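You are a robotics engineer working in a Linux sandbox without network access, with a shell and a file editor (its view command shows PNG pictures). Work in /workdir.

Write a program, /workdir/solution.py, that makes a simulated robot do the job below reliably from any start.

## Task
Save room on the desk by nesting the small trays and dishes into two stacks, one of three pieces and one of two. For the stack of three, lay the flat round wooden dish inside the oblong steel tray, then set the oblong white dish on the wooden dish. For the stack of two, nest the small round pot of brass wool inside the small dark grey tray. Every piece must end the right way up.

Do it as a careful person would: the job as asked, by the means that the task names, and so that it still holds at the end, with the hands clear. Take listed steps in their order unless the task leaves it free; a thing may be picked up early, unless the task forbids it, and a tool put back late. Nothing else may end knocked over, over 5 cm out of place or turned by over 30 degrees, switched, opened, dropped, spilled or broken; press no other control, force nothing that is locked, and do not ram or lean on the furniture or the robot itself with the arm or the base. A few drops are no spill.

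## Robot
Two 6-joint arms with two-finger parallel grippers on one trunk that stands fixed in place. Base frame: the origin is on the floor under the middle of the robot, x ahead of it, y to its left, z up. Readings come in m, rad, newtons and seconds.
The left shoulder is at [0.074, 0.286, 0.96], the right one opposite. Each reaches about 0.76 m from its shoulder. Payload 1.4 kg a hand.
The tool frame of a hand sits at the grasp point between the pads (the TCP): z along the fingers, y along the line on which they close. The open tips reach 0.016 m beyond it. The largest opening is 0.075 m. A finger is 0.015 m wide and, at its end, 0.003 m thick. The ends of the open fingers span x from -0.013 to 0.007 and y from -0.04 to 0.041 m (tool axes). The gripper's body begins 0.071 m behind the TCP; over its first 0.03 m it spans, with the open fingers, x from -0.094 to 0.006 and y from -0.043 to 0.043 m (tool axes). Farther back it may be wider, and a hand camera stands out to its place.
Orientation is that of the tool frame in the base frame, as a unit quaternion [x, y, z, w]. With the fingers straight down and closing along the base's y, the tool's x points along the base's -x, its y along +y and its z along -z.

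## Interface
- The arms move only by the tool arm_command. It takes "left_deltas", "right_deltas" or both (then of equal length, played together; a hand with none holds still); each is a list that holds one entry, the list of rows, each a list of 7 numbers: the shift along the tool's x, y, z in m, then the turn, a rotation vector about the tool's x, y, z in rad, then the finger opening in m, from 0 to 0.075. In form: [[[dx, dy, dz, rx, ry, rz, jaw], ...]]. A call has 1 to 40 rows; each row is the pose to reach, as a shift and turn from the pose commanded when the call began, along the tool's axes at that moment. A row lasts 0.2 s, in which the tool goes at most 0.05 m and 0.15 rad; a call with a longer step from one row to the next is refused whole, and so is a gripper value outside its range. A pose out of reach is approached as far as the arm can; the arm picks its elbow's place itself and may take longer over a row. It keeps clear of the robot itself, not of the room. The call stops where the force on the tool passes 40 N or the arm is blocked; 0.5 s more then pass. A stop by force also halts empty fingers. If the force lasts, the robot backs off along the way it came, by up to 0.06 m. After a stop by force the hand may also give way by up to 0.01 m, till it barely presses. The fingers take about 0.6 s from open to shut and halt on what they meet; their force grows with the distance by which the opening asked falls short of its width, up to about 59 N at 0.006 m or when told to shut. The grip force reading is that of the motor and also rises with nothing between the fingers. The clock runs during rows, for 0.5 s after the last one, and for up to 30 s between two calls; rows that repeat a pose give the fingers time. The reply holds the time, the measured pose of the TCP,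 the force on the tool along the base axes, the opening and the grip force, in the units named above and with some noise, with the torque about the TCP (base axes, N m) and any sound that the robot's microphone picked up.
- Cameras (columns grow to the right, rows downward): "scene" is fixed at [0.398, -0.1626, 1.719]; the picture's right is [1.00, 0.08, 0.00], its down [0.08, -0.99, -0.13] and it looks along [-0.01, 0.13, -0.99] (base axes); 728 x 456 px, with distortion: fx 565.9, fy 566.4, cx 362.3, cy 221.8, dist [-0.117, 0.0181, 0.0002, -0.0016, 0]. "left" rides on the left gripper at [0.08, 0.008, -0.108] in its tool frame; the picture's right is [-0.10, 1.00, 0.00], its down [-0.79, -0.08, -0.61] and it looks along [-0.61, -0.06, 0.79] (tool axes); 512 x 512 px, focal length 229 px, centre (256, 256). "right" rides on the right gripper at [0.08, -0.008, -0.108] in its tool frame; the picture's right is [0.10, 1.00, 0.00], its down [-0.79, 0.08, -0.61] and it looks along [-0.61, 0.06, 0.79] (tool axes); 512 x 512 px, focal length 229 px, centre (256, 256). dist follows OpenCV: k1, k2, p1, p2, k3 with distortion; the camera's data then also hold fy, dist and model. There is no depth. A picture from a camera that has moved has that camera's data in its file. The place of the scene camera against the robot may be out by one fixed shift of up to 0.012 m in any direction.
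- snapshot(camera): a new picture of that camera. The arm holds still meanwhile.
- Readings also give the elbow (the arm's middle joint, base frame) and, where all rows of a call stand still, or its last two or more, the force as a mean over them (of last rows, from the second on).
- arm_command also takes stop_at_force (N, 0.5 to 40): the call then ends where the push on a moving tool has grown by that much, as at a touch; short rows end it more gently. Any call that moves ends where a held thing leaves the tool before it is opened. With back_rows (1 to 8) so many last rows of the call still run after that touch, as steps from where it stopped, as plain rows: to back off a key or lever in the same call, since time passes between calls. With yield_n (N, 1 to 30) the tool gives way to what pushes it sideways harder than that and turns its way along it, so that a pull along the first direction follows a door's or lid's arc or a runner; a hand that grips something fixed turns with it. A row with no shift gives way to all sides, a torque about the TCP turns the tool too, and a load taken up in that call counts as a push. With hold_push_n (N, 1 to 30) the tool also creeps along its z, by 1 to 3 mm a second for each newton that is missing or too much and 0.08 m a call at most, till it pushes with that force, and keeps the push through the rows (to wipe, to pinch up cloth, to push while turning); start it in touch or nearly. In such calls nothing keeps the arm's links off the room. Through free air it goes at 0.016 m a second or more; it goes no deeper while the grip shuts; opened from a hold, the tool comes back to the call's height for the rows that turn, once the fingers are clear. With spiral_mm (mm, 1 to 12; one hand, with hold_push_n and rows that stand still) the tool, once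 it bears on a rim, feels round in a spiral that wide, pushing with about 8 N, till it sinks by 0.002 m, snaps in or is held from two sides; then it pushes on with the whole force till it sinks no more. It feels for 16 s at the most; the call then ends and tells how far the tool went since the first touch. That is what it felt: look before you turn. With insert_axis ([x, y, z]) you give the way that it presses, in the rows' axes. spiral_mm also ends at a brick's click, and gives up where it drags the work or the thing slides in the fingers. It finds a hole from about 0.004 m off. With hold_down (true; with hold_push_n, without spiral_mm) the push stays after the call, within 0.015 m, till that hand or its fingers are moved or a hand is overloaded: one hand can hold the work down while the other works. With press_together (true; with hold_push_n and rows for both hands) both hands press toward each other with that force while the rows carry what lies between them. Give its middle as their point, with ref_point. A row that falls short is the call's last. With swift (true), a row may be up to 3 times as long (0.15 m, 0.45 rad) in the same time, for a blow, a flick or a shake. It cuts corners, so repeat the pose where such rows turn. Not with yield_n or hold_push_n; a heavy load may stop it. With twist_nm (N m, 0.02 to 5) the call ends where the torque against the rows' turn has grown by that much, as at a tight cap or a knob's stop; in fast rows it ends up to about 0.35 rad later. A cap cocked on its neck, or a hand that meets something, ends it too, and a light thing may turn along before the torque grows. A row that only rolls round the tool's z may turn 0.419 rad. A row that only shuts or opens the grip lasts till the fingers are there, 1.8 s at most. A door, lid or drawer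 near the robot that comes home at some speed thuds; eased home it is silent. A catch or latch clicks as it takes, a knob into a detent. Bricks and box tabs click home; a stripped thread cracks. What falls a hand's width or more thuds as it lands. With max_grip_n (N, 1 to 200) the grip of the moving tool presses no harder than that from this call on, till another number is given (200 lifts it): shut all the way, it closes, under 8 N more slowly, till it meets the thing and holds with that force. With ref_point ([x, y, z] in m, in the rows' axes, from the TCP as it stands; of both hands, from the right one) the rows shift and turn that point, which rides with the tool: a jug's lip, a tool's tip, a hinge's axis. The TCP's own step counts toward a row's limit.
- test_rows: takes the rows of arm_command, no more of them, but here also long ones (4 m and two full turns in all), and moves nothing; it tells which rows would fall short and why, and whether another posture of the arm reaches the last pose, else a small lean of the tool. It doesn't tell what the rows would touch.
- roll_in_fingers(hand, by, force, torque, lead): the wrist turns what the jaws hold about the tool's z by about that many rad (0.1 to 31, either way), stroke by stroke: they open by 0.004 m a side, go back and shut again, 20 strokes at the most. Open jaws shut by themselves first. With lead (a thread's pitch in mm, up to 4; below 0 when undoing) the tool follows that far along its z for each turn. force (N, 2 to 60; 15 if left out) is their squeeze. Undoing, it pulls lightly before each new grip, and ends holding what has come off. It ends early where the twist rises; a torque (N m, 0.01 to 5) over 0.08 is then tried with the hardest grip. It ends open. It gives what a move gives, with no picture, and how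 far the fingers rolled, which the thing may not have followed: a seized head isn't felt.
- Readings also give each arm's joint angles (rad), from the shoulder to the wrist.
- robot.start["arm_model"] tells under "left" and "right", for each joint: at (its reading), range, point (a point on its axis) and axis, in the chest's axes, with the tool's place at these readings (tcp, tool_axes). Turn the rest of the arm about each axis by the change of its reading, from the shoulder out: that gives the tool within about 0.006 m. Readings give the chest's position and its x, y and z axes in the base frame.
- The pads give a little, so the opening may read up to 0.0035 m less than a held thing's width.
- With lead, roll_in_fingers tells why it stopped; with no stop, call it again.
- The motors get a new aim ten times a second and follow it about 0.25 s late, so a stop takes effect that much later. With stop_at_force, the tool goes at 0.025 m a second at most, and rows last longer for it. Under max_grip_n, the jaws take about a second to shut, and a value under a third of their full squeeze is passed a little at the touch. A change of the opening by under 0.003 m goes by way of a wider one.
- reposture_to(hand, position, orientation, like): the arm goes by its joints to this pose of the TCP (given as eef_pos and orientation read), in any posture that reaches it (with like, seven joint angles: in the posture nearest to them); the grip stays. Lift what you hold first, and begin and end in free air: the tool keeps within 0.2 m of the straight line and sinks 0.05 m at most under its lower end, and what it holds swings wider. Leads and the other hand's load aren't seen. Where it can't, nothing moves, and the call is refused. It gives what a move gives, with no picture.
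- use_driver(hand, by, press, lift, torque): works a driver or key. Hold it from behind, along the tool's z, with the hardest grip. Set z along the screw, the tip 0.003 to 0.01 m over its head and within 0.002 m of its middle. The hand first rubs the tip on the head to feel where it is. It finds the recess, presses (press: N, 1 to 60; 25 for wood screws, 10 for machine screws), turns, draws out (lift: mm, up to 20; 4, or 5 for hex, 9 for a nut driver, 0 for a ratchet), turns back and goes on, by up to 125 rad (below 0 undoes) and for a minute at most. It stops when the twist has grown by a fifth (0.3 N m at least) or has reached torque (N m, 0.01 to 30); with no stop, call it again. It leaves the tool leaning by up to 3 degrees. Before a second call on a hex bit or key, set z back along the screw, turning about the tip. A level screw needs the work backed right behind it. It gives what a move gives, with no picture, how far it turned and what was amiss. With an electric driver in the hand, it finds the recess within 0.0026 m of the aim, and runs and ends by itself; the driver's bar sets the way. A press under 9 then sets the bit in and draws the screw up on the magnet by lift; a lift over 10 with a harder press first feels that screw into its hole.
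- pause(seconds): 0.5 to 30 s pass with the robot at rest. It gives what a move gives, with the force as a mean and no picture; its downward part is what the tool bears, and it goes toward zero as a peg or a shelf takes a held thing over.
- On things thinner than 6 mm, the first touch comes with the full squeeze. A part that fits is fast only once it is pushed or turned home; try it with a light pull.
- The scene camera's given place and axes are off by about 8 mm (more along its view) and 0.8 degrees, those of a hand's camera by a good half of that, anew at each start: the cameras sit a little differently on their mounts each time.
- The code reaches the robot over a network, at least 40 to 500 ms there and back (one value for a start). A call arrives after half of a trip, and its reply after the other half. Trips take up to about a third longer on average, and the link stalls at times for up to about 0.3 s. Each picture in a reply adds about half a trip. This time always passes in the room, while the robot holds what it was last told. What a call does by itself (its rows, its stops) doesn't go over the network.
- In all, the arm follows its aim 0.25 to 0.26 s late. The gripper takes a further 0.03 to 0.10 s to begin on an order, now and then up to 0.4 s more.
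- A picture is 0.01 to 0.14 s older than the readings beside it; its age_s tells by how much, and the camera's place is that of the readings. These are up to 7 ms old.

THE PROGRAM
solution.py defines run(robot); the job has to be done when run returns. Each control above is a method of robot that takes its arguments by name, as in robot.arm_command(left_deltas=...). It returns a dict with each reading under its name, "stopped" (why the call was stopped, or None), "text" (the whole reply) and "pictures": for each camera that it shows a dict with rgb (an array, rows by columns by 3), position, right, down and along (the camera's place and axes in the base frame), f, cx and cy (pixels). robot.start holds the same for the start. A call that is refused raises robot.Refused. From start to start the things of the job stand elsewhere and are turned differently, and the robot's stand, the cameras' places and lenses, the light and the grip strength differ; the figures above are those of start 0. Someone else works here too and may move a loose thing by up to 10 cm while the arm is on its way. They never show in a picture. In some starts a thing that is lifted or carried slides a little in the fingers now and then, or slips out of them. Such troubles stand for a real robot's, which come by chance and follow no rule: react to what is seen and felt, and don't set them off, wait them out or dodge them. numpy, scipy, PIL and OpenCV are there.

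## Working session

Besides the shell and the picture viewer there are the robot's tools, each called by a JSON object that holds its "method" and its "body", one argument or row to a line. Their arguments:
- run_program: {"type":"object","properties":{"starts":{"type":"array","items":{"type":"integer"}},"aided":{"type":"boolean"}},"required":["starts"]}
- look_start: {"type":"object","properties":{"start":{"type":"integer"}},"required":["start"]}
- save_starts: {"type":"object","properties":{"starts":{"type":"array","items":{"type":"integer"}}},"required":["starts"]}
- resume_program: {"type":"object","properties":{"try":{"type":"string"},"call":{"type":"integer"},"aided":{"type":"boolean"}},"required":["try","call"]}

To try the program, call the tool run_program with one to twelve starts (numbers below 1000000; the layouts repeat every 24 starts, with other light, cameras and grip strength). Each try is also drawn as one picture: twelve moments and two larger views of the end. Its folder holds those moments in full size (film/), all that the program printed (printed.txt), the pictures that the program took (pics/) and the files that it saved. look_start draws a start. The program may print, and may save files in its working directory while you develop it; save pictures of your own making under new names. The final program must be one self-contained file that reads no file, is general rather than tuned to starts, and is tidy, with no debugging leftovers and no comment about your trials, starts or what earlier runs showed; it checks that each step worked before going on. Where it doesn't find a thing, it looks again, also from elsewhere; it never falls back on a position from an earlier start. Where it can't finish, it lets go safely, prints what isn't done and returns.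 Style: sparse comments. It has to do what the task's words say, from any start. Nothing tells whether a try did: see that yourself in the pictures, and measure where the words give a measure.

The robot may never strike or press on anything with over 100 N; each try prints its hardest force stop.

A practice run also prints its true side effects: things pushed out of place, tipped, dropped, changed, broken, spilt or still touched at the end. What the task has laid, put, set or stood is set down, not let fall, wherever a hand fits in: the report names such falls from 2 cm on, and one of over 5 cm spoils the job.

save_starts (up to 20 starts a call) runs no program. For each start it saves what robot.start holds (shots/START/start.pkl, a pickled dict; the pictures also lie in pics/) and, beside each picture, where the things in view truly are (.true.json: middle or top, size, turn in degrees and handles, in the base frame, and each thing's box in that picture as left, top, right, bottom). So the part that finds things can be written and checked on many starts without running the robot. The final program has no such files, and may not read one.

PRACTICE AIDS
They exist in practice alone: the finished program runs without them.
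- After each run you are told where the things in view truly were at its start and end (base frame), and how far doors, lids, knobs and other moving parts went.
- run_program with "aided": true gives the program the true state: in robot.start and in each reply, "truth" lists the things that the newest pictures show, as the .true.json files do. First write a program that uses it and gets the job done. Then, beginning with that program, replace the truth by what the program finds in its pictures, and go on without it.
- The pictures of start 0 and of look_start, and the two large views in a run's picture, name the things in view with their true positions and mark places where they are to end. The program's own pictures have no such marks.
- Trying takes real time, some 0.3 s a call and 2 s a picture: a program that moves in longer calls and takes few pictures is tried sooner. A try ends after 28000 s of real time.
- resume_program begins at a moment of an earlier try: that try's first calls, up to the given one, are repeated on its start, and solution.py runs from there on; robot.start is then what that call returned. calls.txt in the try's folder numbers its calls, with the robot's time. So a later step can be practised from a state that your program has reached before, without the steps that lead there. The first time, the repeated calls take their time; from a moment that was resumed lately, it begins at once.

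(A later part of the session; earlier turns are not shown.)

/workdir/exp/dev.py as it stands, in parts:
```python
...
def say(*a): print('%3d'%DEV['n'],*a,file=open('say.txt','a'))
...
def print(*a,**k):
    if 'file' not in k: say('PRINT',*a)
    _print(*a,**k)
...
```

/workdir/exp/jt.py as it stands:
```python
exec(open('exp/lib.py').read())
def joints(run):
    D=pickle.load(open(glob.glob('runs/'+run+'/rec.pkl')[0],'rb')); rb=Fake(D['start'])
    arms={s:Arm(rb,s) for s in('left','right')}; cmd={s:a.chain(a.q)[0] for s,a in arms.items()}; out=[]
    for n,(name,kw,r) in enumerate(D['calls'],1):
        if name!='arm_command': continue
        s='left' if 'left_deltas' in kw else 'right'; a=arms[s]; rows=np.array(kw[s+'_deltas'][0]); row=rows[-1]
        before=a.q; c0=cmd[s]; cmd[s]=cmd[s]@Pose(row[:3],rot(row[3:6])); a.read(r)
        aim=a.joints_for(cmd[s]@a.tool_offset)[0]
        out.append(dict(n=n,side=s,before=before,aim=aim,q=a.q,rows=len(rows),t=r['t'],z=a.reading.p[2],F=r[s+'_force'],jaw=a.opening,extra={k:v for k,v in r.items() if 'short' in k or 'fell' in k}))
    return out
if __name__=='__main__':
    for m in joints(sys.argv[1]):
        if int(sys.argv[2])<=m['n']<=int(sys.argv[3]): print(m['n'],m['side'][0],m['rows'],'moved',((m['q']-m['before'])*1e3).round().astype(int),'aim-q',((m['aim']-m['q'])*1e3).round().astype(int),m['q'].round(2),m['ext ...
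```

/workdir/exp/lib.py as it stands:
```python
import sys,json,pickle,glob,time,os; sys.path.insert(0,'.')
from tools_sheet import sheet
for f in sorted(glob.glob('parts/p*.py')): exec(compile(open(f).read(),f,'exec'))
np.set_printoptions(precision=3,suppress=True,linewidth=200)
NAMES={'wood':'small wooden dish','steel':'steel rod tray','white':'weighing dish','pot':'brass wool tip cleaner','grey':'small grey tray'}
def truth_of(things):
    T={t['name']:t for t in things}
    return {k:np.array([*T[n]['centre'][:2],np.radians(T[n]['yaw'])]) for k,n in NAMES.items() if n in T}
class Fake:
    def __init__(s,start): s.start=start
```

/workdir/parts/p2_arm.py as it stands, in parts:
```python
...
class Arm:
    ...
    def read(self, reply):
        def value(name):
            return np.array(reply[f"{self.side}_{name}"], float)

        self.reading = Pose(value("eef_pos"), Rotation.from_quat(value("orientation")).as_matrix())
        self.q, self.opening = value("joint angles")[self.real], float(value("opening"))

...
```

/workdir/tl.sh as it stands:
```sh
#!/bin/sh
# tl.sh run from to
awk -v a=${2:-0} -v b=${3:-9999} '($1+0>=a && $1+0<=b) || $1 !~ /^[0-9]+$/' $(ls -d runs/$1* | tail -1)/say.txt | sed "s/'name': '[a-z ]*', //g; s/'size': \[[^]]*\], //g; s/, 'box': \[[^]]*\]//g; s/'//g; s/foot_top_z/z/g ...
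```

{"method": "run_program", "body": {
  "starts": [13],
  "aided": true
}}

```text
start 13: the program ran to its end; ended at 143 s after 63 calls; force stops 0; side effects: none; picture: runs/015_start13/film.png
truly, at the start (base frame, m): small wooden dish middle [0.552, -0.177, 0.753], turned -56.0 degrees; steel rod tray middle [0.438, 0.106, 0.76], turned -144.0 degrees; weighing dish middle [0.264, 0.153, 0.757], turned -13.0 degrees; brass wool tip cleaner middle [0.496, -0.06, 0.76], turned -19.0 degrees; small grey tray middle [0.615, -0.049, 0.757], turned -45.0 degrees; solder wire reel middle [0.35, 0.357, 0.764], turned -45.0 degrees; rechargeable battery middle [0.177, 0.318, 0.757], turned -45.0 degrees; small copper square middle [0.484, 0.315, 0.764], turned -37.0 degrees; rechargeable battery middle [0.212, 0.353, 0.757], turned -45.0 degrees; heatproof tile middle [0.484, 0.315, 0.756], turned -45.0 degrees; mobile phone middle [0.668, 0.124, 0.754], turned -52.0 degrees; soldering iron lead middle [0.329, 0.478, 0.757]
truly, at the end (base frame, m): small wooden dish middle [0.552, -0.177, 0.753], turned -56.0 degrees; steel rod tray middle [0.438, 0.106, 0.76], turned -144.0 degrees; weighing dish middle [0.264, 0.153, 0.757], turned -13.0 degrees; brass wool tip cleaner middle [0.502, -0.06, 0.76], turned -20.0 degrees; small grey tray middle [0.615, -0.05, 0.757], turned -45.0 degrees; soldering iron lead middle [0.329, 0.478, 0.757]; solder wire reel middle [0.35, 0.357, 0.764], turned -45.0 degrees; rechargeable battery middle [0.212, 0.353, 0.757], turned -45.0 degrees; mobile phone middle [0.668, 0.124, 0.754], turned -52.0 degrees; photos disc middle [0.739, 0.018, 0.756], turned -25.0 degrees; photos disc holder middle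 [0.739, 0.018, 0.754], turned -38.0 degrees; rechargeable battery middle [0.177, 0.318, 0.757], turned -45.0 degrees; soldering iron middle [0.503, 0.522, 0.788], turned -45.0 degrees; soldering station switch middle [0.436, 0.57, 0.786], turned to -11.0 degrees (shut -11.0, open 11.0); soldering iron rest middle [0.484, 0.506, 0.772], turned -45.0 degrees; small copper square middle [0.484, 0.315, 0.764], turned -37.0 degrees
truly, parts that move: soldering heat dial turns from 0 (shut) to 240 (open) degrees: 0 at the start, 0 to 0 on the way, 0 at the end; soldering station switch turns from -11 (shut) to 11 (open) degrees: -11 at the start, -11 to -11 on the way, -11 at the end
```

```bash
cd /workdir; W=170 ./tl.sh 015 | grep -E "REP|PLAN|Error" | sed 's/  */ /g'
```

```text
 3 PLAN pot right tilt 34 family 0 cost 1.61
 17 REP home 0 t 33.8 [ 0.492 0.693 1.669 0.246 1.578 -0.024] aim-q [ -2 -15 -22 12 -2 -2] true-read (-2.1,4.4,7.4) 1 read (491.0,-70.9,51.7)
 18 REP home 1.0 t 35.4 [ 0.492 0.693 1.667 0.248 1.578 -0.024] aim-q [ -2 -15 -20 10 -2 -2] true-read (-2.1,4.8,7.4) 1 read (491.0,-71.3,51.7)
 19 REP home 3.0 t 39.0 [ 0.492 0.693 1.667 0.248 1.578 -0.024] aim-q [ -2 -15 -20 10 -2 -2] true-read (-2.4,4.7,6.9) 1 read (491.3,-71.2,52.2)
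 20 REP out 0.60 0.030 0 t 41.2 [ 0.497 1.326 0.501 0.833 1.58 -0.021] aim-q [0 0 0 0 0 0] true-read (15.6,12.9,33.3) 0 read (590.0,-16.0,36.9)
 21 REP out 0.60 0.030 1.0 t 42.8 [ 0.497 1.325 0.508 0.815 1.58 -0.021] aim-q [ 0 1 -7 18 0 0] true-read (-4.1,1.5,5.4) 4 read (591.6,-14.7,35.8)
 22 REP out 0.60 0.030 3.0 t 46.5 [ 0.497 1.325 0.511 0.813 1.58 -0.021] aim-q [ 0 1 -10 20 0 0] true-read (-4.3,1.4,5.3) 4 read (591.8,-14.6,35.9)
 23 REP back 0 t 48.1 [ 0.49 0.667 1.731 0.169 1.576 -0.024] aim-q [0 0 0 0 0 0] true-read (-40.1,-15.9,-23.2) 5 read (490.5,-71.9,52.2)
 24 REP back 1.0 t 49.8 [ 0.49 0.667 1.723 0.178 1.576 -0.024] aim-q [ 0 0 8 -9 0 0] true-read (-1.8,4.9,7.9) 1 read (491.2,-71.7,54.1)
 25 REP back 3.0 t 53.4 [ 0.49 0.667 1.721 0.178 1.576 -0.024] aim-q [ 0 0 10 -9 0 0] true-read (-2.2,4.8,7.6) 1 read (491.6,-71.6,54.4)
 26 REP out 0.60 0.010 0 t 57.3 [ 0.496 1.339 0.461 0.85 1.58 -0.021] aim-q [0 0 0 0 0 0] true-read (17.0,12.3,36.5) 1 read (592.5,-14.5,41.7)
 27 REP out 0.60 0.010 1.0 t 58.9 [ 0.496 1.351 0.456 0.841 1.58 -0.021] aim-q [ 0 -12 5 9 0 0] true-read (-5.7,0.1,4.6) 4 read (593.2,-14.3,36.6)
 28 REP out 0.60 0.010 3.0 t 62.5 [ 0.496 1.349 0.457 0.841 1.58 -0.021] aim-q [ 0 -10 4 9 0 0] true-read (-5.6,0.1,4.4) 4 read (593.1,-14.3,36.8)
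 29 REP back 0 t 65.8 [ 0.49 0.688 1.707 0.215 1.578 -0.024] aim-q [ 1 -5 -33 24 -2 0] true-read (-2.4,4.4,7.4) 1 read (486.3,-74.9,45.7)
 30 REP back 1.0 t 67.4 [ 0.49 0.688 1.698 0.215 1.578 -0.024] aim-q [ 1 -5 -24 24 -2 0] true-read (-1.7,4.8,7.7) 0 read (489.5,-73.4,48.4)
 31 REP back 3.0 t 71.0 [ 0.489 0.688 1.696 0.215 1.578 -0.024] aim-q [ 2 -5 -22 24 -2 0] true-read (-2.2,4.7,7.0) 0 read (490.0,-73.3,49.1)
 32 REP out 0.90 0.030 0 t 73.1 [ 0.494 1.077 0.923 0.571 1.58 -0.021] aim-q [ 2 39 -28 36 2 2] true-read (-1.7,2.9,7.4) 1 read (583.1,-20.7,61.6)
 33 REP out 0.90 0.030 1.0 t 74.7 [ 0.494 1.079 0.923 0.571 1.58 -0.021] aim-q [ 2 37 -28 36 2 2] true-read (-1.5,2.1,7.2) 1 read (583.0,-20.8,60.8)
 34 REP out 0.90 0.030 3.0 t 78.4 [ 0.494 1.079 0.923 0.571 1.58 -0.021] aim-q [ 2 37 -28 36 2 2] true-read (-1.6,2.1,7.3) 1 read (583.1,-20.8,60.7)
 35 REP back 0 t 80.0 [ 0.492 0.682 1.682 0.211 1.581 -0.021] aim-q [ 0 1 -7 28 -1 0] true-read (-1.1,3.7,7.4) 1 read (495.6,-69.4,55.6)
 36 REP back 1.0 t 81.7 [ 0.492 0.682 1.682 0.211 1.581 -0.021] aim-q [ 0 1 -7 28 -1 0] true-read (-1.1,3.7,7.4) 1 read (495.6,-69.4,55.6)
 37 REP back 3.0 t 85.3 [ 0.492 0.682 1.682 0.211 1.581 -0.021] aim-q [ 0 1 -7 28 -1 0] true-read (-1.9,3.8,7.4) 1 read (495.4,-69.5,55.6)
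 38 REP out 0.40 0.030 0 t 87.7 [ 0.496 1.379 0.391 0.855 1.583 -0.023] aim-q [-1 -9 -5 5 -5 -1] true-read (22.1,14.9,43.4) 4 read (599.1,-12.2,39.8)
 39 REP out 0.40 0.030 1.0 t 89.3 [ 0.496 1.37 0.398 0.838 1.583 -0.023] aim-q [ -1 0 -12 22 -5 -1] true-read (3.9,5.2,22.4) 2 read (603.0,-10.6,43.7)
 40 REP out 0.40 0.030 3.0 t 92.9 [ 0.494 1.37 0.407 0.836 1.583 -0.023] aim-q [ 1 0 -21 24 -5 -1] true-read (-7.6,-1.1,4.7) 1 read (601.6,-11.3,41.5)
 41 REP back 0 t 94.8 [ 0.489 0.644 1.716 0.162 1.58 -0.026] aim-q [0 0 0 0 0 0] true-read (-62.3,-28.4,-41.6) 5 read (500.1,-68.7,68.5)
 42 REP back 1.0 t 96.4 [ 0.489 0.653 1.717 0.183 1.58 -0.026] aim-q [ 0 -9 -1 -21 0 0] true-read (-15.3,-2.0,-4.4) 0 read (494.5,-71.8,61.4)
 43 REP back 3.0 t 100.0 [ 0.489 0.653 1.709 0.183 1.58 -0.026] aim-q [ 0 -9 7 -21 0 0] true-read (-2.5,4.5,8.7) 3 read (497.6,-70.4,64.2)
 44 REP out 0.40 0.008 0 t 104.1 [ 0.497 1.431 0.295 0.939 1.578 -0.017] aim-q [0 0 0 0 0 0] true-read (21.7,13.6,36.4) 1 read (592.0,-13.7,34.9)
 45 REP out 0.40 0.008 1.0 t 105.7 [ 0.497 1.421 0.262 0.923 1.578 -0.017] aim-q [ 0 10 33 16 0 0] true-read (4.4,4.3,7.6) 1 read (602.5,-7.9,52.5)
 46 REP out 0.40 0.008 3.0 t 109.4 [ 0.497 1.422 0.262 0.923 1.578 -0.017] aim-q [ 0 9 33 16 0 0] true-read (5.0,4.4,7.4) 1 read (602.0,-7.9,51.7)
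 47 REP back 0 t 113.2 [ 0.489 0.703 1.667 0.232 1.576 -0.026] aim-q [ 1 -20 7 7 6 -1] true-read (-1.7,4.9,7.4) 0 read (493.6,-71.4,48.7)
 48 REP back 1.0 t 114.9 [ 0.489 0.703 1.667 0.232 1.578 -0.026] aim-q [ 1 -20 7 7 4 -1] true-read (-1.6,4.9,7.4) 0 read (493.5,-71.4,48.7)
 49 REP back 3.0 t 118.5 [ 0.489 0.703 1.669 0.232 1.578 -0.026] aim-q [ 1 -20 5 7 4 -1] true-read (-1.6,5.0,7.4) 0 read (493.5,-71.5,48.7)
 50 REP out 0.75 0.045 0 t 120.5 [ 0.494 1.196 0.712 0.695 1.578 -0.017] aim-q [ 2 -2 30 -15 4 -1] true-read (5.3,6.6,17.0) 2 read (591.6,-16.1,54.1)
 51 REP out 0.75 0.045 1.0 t 122.1 [ 0.494 1.194 0.716 0.693 1.578 -0.017] aim-q [ 2 0 26 -13 4 -1] true-read (-2.2,2.1,5.8) 0 read (591.1,-16.7,53.3)
 52 REP out 0.75 0.045 3.0 t 125.7 [ 0.494 1.196 0.717 0.693 1.578 -0.017] aim-q [ 2 -2 25 -13 4 -1] true-read (-2.0,2.3,6.2) 0 read (590.9,-16.8,52.9)
 53 REP back 0 t 127.2 [ 0.49 0.71 1.695 0.229 1.576 -0.024] aim-q [ 4 -25 -20 9 3 -1] true-read (-4.6,2.5,3.6) 2 read (483.9,-75.8,37.6)
 54 REP back 1.0 t 128.8 [ 0.49 0.71 1.684 0.229 1.576 -0.024] aim-q [ 4 -25 -9 9 3 -1] true-read (-1.2,3.2,7.3) 1 read (487.4,-73.6,40.9)
 55 REP back 3.0 t 132.4 [ 0.49 0.71 1.682 0.229 1.576 -0.024] aim-q [ 4 -25 -7 9 3 -1] true-read (-1.7,4.0,6.8) 1 read (487.8,-73.4,41.4)
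```

```bash
cd /workdir; cat > exp/t7.py <<'E'
src=open('exp/jt.py').read().split("if __name__")[0]; exec(src)
for run in ('014_start0','014_start3','014_start6','014_start13'):
    M=joints(run); log=open('runs/'+run+'/say.txt').read().split('\n'); contact={int(l[:3]) for l in log if 'contact' in l or ' jaw ' in l}
    for side in ('right','left'):
        R=[m for m in M if m['side']==side and m['n'] not in contact and min(m['q'][2],m['before'][2])>0.75]
        out=[]
        for j in (1,2,3):
            S=[m for m in R if abs(m['q'][j]-m['before'][j])>0.012]
            sg=np.array([np.sign(m['q'][j]-m['before'][j]) for m in S]); e=np.array([m['aim'][j]-m['q'][j] for m in S])*1e3; x=np.array([m['q'][1] for m in S])-0.7
            A=np.c_[np.ones_like(x),x,sg,sg*x]; c=np.linalg.lstsq(A,e,rcond=None)[0]
            c0=np.linalg.lstsq(A[:,[0,2]],e,rcond=None)[0]
            out.append('q%d n%d %s rms %.1f (const %.1f)'%(j+1,len(S),c.round(0),np.std(e-A@c),np.std(e-A[:,[0,2]]@c0)))
        print(run[4:],side[0],' | '.join(out))
E
python exp/t7.py
```

```text
start0 r q2 n16 [  2. -16.   8.  17.] rms 6.2 (const 11.6) | q3 n18 [-7. 10.  0.  3.] rms 7.8 (const 8.8) | q4 n20 [ 1. -9.  6. -1.] rms 6.8 (const 7.7)
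start0 l q2 n13 [ -4. -37.  13.  -1.] rms 5.9 (const 9.4) | q3 n13 [ 1. 15.  6.  8.] rms 5.7 (const 6.9) | q4 n14 [-0.  8.  4. -8.] rms 3.3 (const 3.6)
start3 r q2 n21 [ 1. -4. 11. 11.] rms 5.5 (const 6.7) | q3 n22 [-5. -6.  6. -3.] rms 8.7 (const 9.0) | q4 n23 [ 0. -0.  5. -6.] rms 7.4 (const 7.7)
start3 l q2 n13 [  0. -21.  13.  15.] rms 4.5 (const 8.8) | q3 n13 [-3. 25.  6.  8.] rms 4.5 (const 8.2) | q4 n13 [ 1. -6.  4. -2.] rms 4.7 (const 5.0)
start6 r q2 n64 [  0. -16.  11.  14.] rms 7.2 (const 9.5) | q3 n55 [-2. 16.  5.  3.] rms 5.7 (const 7.1) | q4 n63 [-1. -1.  7. -4.] rms 5.7 (const 5.8)
start6 l q2 n12 [-0. -8.  9. 20.] rms 4.0 (const 8.3) | q3 n12 [ 2. 15.  7. 21.] rms 7.1 (const 8.6) | q4 n11 [  1. -10.   6.   5.] rms 3.9 (const 4.3)
start13 r q2 n73 [ -1. -15.  11.  16.] rms 7.7 (const 9.1) | q3 n69 [-2.  7.  3.  7.] rms 9.0 (const 9.2) | q4 n77 [-4. -2.  5. -7.] rms 7.4 (const 7.6)
start13 l q2 n12 [ -1. -23.   9.  -1.] rms 4.8 (const 7.1) | q3 n13 [-1. 32.  9.  9.] rms 8.2 (const 11.4) | q4 n13 [-0. -5.  7. -4.] rms 7.2 (const 7.5)
```

```bash
cd /workdir && cat build.sh && wc -l parts/*.py exp/dev.py && cat parts/p0_head.py parts/p1_vision.py
```

```text
#!/bin/sh
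cd /workdir
cat parts/p*.py "$@" > solution.py
python -c "import ast;ast.parse(open('solution.py').read())"
  129 parts/p0_head.py
  201 parts/p1_vision.py
  205 parts/p2_arm.py
  194 parts/p3_track.py
  132 parts/p4_job.py
  261 parts/p5_job.py
   82 exp/dev.py
 1204 total
"""Nest the wooden dish and the white dish in the steel tray, and the brass wool pot in the grey tray."""
from collections import Counter, namedtuple
from contextlib import suppress

import cv2
import numpy as np
from scipy.linalg import block_diag
from scipy.spatial.transform import Rotation

DESK = 0.75
UP = np.array([0.0, 0.0, 1.0])
OPEN = 0.075
EDGE_NOISE = 1.5
ROUNDING = 0.002

Shape = namedtuple("Shape", "name length width corner height wall floor")
SHAPES = {
    "wood": Shape("wooden dish", 0.058, 0.058, 0.029, 0.007, 0.0, 0.007),
    "pot": Shape("brass wool pot", 0.056, 0.056, 0.028, 0.020, 0.003, 0.003),
    "white": Shape("white dish", 0.125, 0.070, 0.013, 0.014, 0.003, 0.003),
    "steel": Shape("steel tray", 0.130, 0.085, 0.007, 0.020, 0.003, 0.003),
    "grey": Shape("grey tray", 0.085, 0.075, 0.006, 0.014, 0.003, 0.003),
}


class Setback(Exception):
    """A step did not work out; the job goes on from a fresh look."""


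def rot(vector):
    return Rotation.from_rotvec(vector).as_matrix()


def rotvec(matrix):
    return Rotation.from_matrix(matrix).as_rotvec()


def nearest_rotation(matrix):
    u, _, vt = np.linalg.svd(matrix)
    return u @ vt


def ramp(value, low, high):
    return np.clip((value - low) / (high - low), 0, 1)


def wrap(angle, period=2 * np.pi):
    return (angle + period / 2) % period - period / 2


class Pose:
    def __init__(self, p, R):
        self.p, self.R = np.array(p, float), R

    def __matmul__(self, other):
        return Pose(self.place(other.p), self.R @ other.R)

    def place(self, points):
        return points @ self.R.T + self.p

    def inverse(self):
        return Pose(-self.p @ self.R, self.R.T)

    def moved(self, twist):
        return Pose(self.p + twist[:3], rot(twist[3:]) @ self.R)

    def raised(self, height):
        return Pose(self.p + height * UP, self.R)

    def twist_to(self, other):
        return np.r_[other.p - self.p, rotvec(other.R @ self.R.T)]

    @property
    def yaw(self):
        return np.arctan2(self.R[1, 0], self.R[0, 0])

    @property
    def lean(self):
        return np.arccos(np.clip(self.R[2, 2], -1, 1))


def upright(x, y, z, yaw):
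    return Pose([x, y, z], rot(UP * yaw))


def twist_at(offset):
    """Maps a twist about a point to the same twist about a point this far from it."""
    return np.block([[np.eye(3), np.cross(np.eye(3), -offset)], [np.zeros((3, 3)), np.eye(3)]])


def is_round(kind):
    return SHAPES[kind].length == SHAPES[kind].width


def outline_distance(kind, x, y):
    """Signed distance from a piece's outline, in its own axes."""
    s = SHAPES[kind]
    a, b = np.abs(x) - s.length / 2 + s.corner, np.abs(y) - s.width / 2 + s.corner
    return np.hypot(np.maximum(a, 0), np.maximum(b, 0)) + np.minimum(np.maximum(a, b), 0) - s.corner


def rim_of(s):
    a, b = s.length / 2 - s.corner, s.width / 2 - s.corner
    points, normals = [], []
    for quarter, (half, other) in enumerate([(a, b), (b, a)] * 2):
        count = int(round(2 * other / 0.004))
        side = [(half, other * ((2 * i + 1) / count - 1), 0.0) for i in range(count)]
        count = max(2, int(round(s.corner * np.pi / 2 / 0.003)))
        side += [(half, other, (i + 0.5) / count * np.pi / 2) for i in range(count)]
        x, y, angle = np.array(side).T
        normal, turn = np.c_[np.cos(angle), np.sin(angle), 0 * angle], rot(UP * quarter * np.pi / 2)
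        points.append((np.c_[x, y, 0 * x + s.height] + s.corner * normal) @ turn.T)
        normals.append(normal @ turn.T)
    return np.concatenate(points), np.concatenate(normals)


RIMS = {kind: rim_of(shape) for kind, shape in SHAPES.items()}


def outline(kind, pose, eye=None):
    """Points of a piece's visible outline and their outward normals; its pose is that of its underside."""
    points, normals = RIMS[kind][0].copy(), RIMS[kind][1]
    if eye is not None and not SHAPES[kind].wall:
        points[((pose.inverse().place(eye) - points) * normals).sum(1) > 0, 2] = ROUNDING
    return pose.place(points), normals @ pose.R.T


def hull(kind, pose):
    return pose.place(np.r_[RIMS[kind][0], RIMS[kind][0] * [1, 1, 0]])


class View:
    """A picture with its camera."""

    def __init__(self, picture):
        self.log = np.log(picture["rgb"].astype(np.float32) + 15)
        axes = np.array([picture["right"], picture["down"], picture["along"]], float).T
        self.pose = Pose(picture["position"], nearest_rotation(axes))
        self.f = np.array([picture["f"], picture.get("fy", picture["f"])])
        self.c = np.array([picture["cx"], picture["cy"]])
        self.dist = picture.get("dist")
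        self.free = np.ones(self.log.shape[:2], np.float32)
        self.desk = None

    def pixels(self, local):
        xy = local[..., :2] / np.maximum(local[..., 2:], 1e-3)
        if self.dist is not None:
            k1, k2, p1, p2, k3 = self.dist
            x, y = xy[..., :1], xy[..., 1:]
            r2 = np.minimum(x * x + y * y, 3.0)
            xy = xy * (1 + k1 * r2 + k2 * r2 ** 2 + k3 * r2 ** 3) + np.concatenate(
                [2 * p1 * x * y + p2 * (r2 + 2 * x * x), p1 * (r2 + 2 * y * y) + 2 * p2 * x * y], -1)
        return xy * self.f + self.c - 0.5

    def project(self, points):
        return self.pixels((points - self.pose.p) @ self.pose.R)

    def sample(self, uv, mask=1):
        uv = np.clip(uv, -1e4, 1e4).astype(np.float32)
        colour = cv2.remap(self.log, uv, None, cv2.INTER_LINEAR, borderMode=cv2.BORDER_REPLICATE)
        return colour, cv2.remap(self.free * mask, uv, None, cv2.INTER_LINEAR) > 0.99

    def top_down(self, centre, half, z, step, mask=1):
        n = int(half / step)
        grid = np.arange(-n, n + 1) * step
        x, y = np.meshgrid(centre[0] + grid, centre[1] + grid)
        points = np.dstack([x, y, np.full_like(x, z)])
        return (points, *self.sample(self.project(points), mask))

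    def shadow(self, points, grow=2):
        """A mask that is 0 where these points' hull hides what lies behind."""
        mask = np.ones_like(self.free)
        corners = cv2.convexHull(np.clip(self.project(points), -4000, 4000).round().astype(np.int32))
        cv2.fillConvexPoly(mask, corners, 0)
        cv2.polylines(mask, [corners], True, 0, 2 * grow + 1)
        return mask

    def find_desk_colour(self):
        _, colour, seen = self.top_down((0.5, 0.05), 0.3, DESK, 0.004)
        colour = colour[seen]
        dull = colour[np.ptp(colour, axis=1) < 0.25]
        self.desk = np.median(dull if len(dull) > 50 else self.log.reshape(-1, 3), axis=0)


def contrast(kind, colour):
    """The channel in which a piece's outline stands out."""
    return colour @ np.array([2.3, -1.7, -0.4] if kind == "wood" else [0.33, 0.34, 0.33], np.float32)


def looks_like(kind, colour):
    """How well a colour, taken against the desk's, suits the inside of a piece."""
    r, g, b = np.moveaxis(colour, -1, 0)
    light = (r + g + b) / 3
    if kind == "wood":
        return ramp(r - g, 0.12, 0.24) * ramp(r - g, 0.65, 0.5) * ramp((r - g) - (g - b), -0.06, 0.04)
    if kind == "pot":
        return ramp(g - b, 0.2, 0.45) * ramp((g - b) - (r - g), 0.05, 0.2) * ramp(light, 1.0, 0.7)
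    if kind == "white":
        return ramp(light, 0.45, 0.7) * ramp(r - b, 0.2, 0.1)
    if kind == "grey":
        return ramp(light, -0.6, -0.35) * ramp(light, 0.7, 0.45) * ramp(r - b, 0.4, 0.25)
    return ramp(light, -0.45, -0.2) * ramp(g - b, 0.4, 0.25)


Match = namedtuple("Match", "score pose scale")


def search(view, kind, centre, radius, yaws=None, scales=(1.0,), mask=1, step=0.0015):
    """The best match of an upright piece within a radius, at the centre's height."""
    s = SHAPES[kind]
    size = np.hypot(s.length, s.width) / 2 * max(scales) + 0.005
    points, colour, seen = view.top_down(centre, radius + size, centre[2] + s.height, step, mask)
    gy, gx = np.gradient(cv2.GaussianBlur(contrast(kind, colour), (0, 0), 0.0008 / step))
    valid = cv2.erode(seen.astype(np.uint8), np.ones((3, 3), np.uint8))
    thin = kind in ("grey", "steel", "pot")
    norm = 1 / (np.hypot(gx, gy) + (12 if thin else 30) * step)
    edges = -(np.gradient(gx * norm * valid, axis=1) + np.gradient(gy * norm * valid, axis=0)).astype(np.float32)
    inside = looks_like(kind, cv2.GaussianBlur(colour, (0, 0), 0.002 / step) - view.desk)
    inside = np.where(seen, inside, 0.7).astype(np.float32)
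    near = np.hypot(points[..., 0] - centre[0], points[..., 1] - centre[1]) <= radius
    x, y = np.meshgrid(*[np.arange(-int(size / step), int(size / step) + 1) * step] * 2)
    if is_round(kind):
        yaws = [0.0]
    elif yaws is None:
        yaws = np.radians(np.arange(0, 180, 3))
    best = Match(-1.0, None, 1.0)
    for scale in scales:
        for yaw in yaws:
            c, sn = np.cos(yaw) / scale, np.sin(yaw) / scale
            d = outline_distance(kind, c * x + sn * y, c * y - sn * x) * scale
            band = ramp(d, step / 2, -step / 2) - thin * ramp(d + s.wall, step / 2, -step / 2)
            band /= np.hypot(*np.gradient(band)).sum()
            core, ring = d < -0.009, (d > 0.002) & (d < 0.005)
            colouring = core / core.sum() - 0.5 * ring / ring.sum() * (not thin)
            score = np.maximum(cv2.filter2D(edges, -1, band), 0) * cv2.filter2D(inside, -1, colouring) * near
            i = np.unravel_index(np.argmax(score), score.shape)
            if score[i] > best.score:
                best = Match(float(score[i]), upright(*points[i][:2], centre[2], yaw), scale)
    return best


def find_edges(view, kind, pose, reach, mask):
    """For each outline point in view: the point, where its edge is seen, the direction across it, its strength."""
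    points, normals = outline(kind, pose, view.pose.p)
    uv = view.project(points)
    along = view.project(points + 1e-3 * np.cross(pose.R[:, 2], normals)) - uv
    along /= np.linalg.norm(along, axis=1, keepdims=True) + 1e-9
    across = np.c_[along[:, 1], -along[:, 0]]
    scale = ((uv - view.project(points - normals * 1e-3)) * across).sum(1) * 1e3
    across *= np.where(scale < 0, -1, 1)[:, None]
    shifts = np.arange(-reach - 0.5, reach + 0.51, 0.5)
    seen = np.ones(len(uv), bool)

    def strip(offset):
        line = uv[:, None] + across[:, None] * (shifts + np.reshape(offset, (-1, 1)))[..., None]
        colour, free = view.sample(np.hstack([line + side * along[:, None] for side in (-1.5, 0, 1.5)]), mask)
        seen[:] &= free.all(1)
        return contrast(kind, colour).reshape(len(uv), 3, -1).mean(1)

    def step(offset):
        rise = strip(offset - 1) - strip(offset + 1)
        return rise / (np.abs(rise) + 0.25)

    if SHAPES[kind].wall:
        width = np.abs(scale) * SHAPES[kind].wall
        spare = np.maximum(0, 0.8 - width) / 2
        share = 0.7 if kind == "white" else 0.5
        response = share * step(spare) - (1 - share) * step(-width - spare)
    else:
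        response = step(0.0)
    rows = np.arange(len(uv))
    i = 1 + np.argmax((response * np.exp(-0.3 * (shifts / reach) ** 2))[:, 1:-1], axis=1)
    low, peak, high = response[rows, i - 1], response[rows, i], response[rows, i + 1]
    shift = shifts[i] + 0.5 * np.clip((high - low) / np.maximum(2 * (2 * peak - low - high), 1e-6), -1, 1)
    strength = np.where(peak >= np.maximum(low, high), ramp(peak, 0.04, 0.25), 0)
    return points[seen], (uv + across * shift[:, None])[seen], across[seen], strength[seen]


Fit = namedtuple("Fit", "twist information evidence quality")


def fit(view, poses, prior, matches, masks):
    """Fit twists of the camera and of each piece to the picture, starting about their coarse matches.

    The picture's cost of twists z is z.information.z - 2 evidence.z; quality is the share of each
    piece's visible outline that lies on an edge.
    """
    start, stiffness = view.pose, np.linalg.inv(prior)
    guesses = {kind: view.project(m.pose.place(RIMS[kind][0] * [m.scale, m.scale, 1])) for kind, m in matches.items()}

    def refine(twist, reach):
        view.pose = start.moved(twist[:6])
        terms, quality = [], {}
        for i, kind in enumerate(poses, 1):
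            pose = poses[kind].moved(twist[6 * i:6 * i + 6])
            if reach:
                points, target, across, strength = find_edges(view, kind, pose, reach, masks[kind])
            else:
                points, target = np.repeat(outline(kind, pose)[0], 2, axis=0), np.repeat(guesses[kind], 2, axis=0)
                across, strength = np.tile(np.eye(2), (len(points) // 2, 1)), np.full(len(points), 0.6 / len(points))
            uv = view.project(points)
            slope = np.stack([((view.project(points + 1e-5 * e) - uv) * across).sum(1) for e in np.eye(3)], 1) * 1e5
            rows = np.zeros((len(points), len(prior)))
            rows[:, :6] = -np.c_[slope, np.cross(points - view.pose.p, slope)]
            rows[:, 6 * i:6 * i + 6] = np.c_[slope, np.cross(points - pose.p, slope)]
            miss = ((target - uv) * across).sum(1)
            terms.append((rows, miss + rows @ twist, strength))
            quality[kind] = (strength * (np.abs(miss) < 1.2)).sum() / max(len(points), 0.25 * len(RIMS[kind][0]))
        view.pose = start
        rows, seen, strength = map(np.concatenate, zip(*terms))
        for _ in range(4):
            weight = strength / (1 + ((seen - rows @ twist) / (0.35 * reach or 1e3)) ** 2) ** 2 / EDGE_NOISE ** 2
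            information, evidence = rows.T @ (rows * weight[:, None]), rows.T @ (weight * seen)
            twist = np.linalg.solve(information + stiffness, evidence)
        return Fit(twist, information, evidence, quality)

    def converge(twist, reaches):
        for reach in reaches:
            result = refine(twist, reach)
            twist = result.twist
        return result

    coarse = converge(np.zeros(len(prior)), (0, 0, 0))
    scatter = np.linalg.cholesky(np.linalg.inv(coarse.information + stiffness))
    draws = np.random.default_rng(0).normal(size=(8, len(prior)))
    results = [converge(twist, (5, 4, 3, 2.5, 2, 2)) for twist in (coarse.twist, 0 * coarse.twist)]
    for draw in draws:
        if max(min(result.quality.values()) for result in results) < 0.75:
            results.append(converge(coarse.twist + scatter @ draw, (8, 6, 4, 3, 2.5, 2, 2)))
    return max(results, key=lambda result: sum(result.quality.values()))
```

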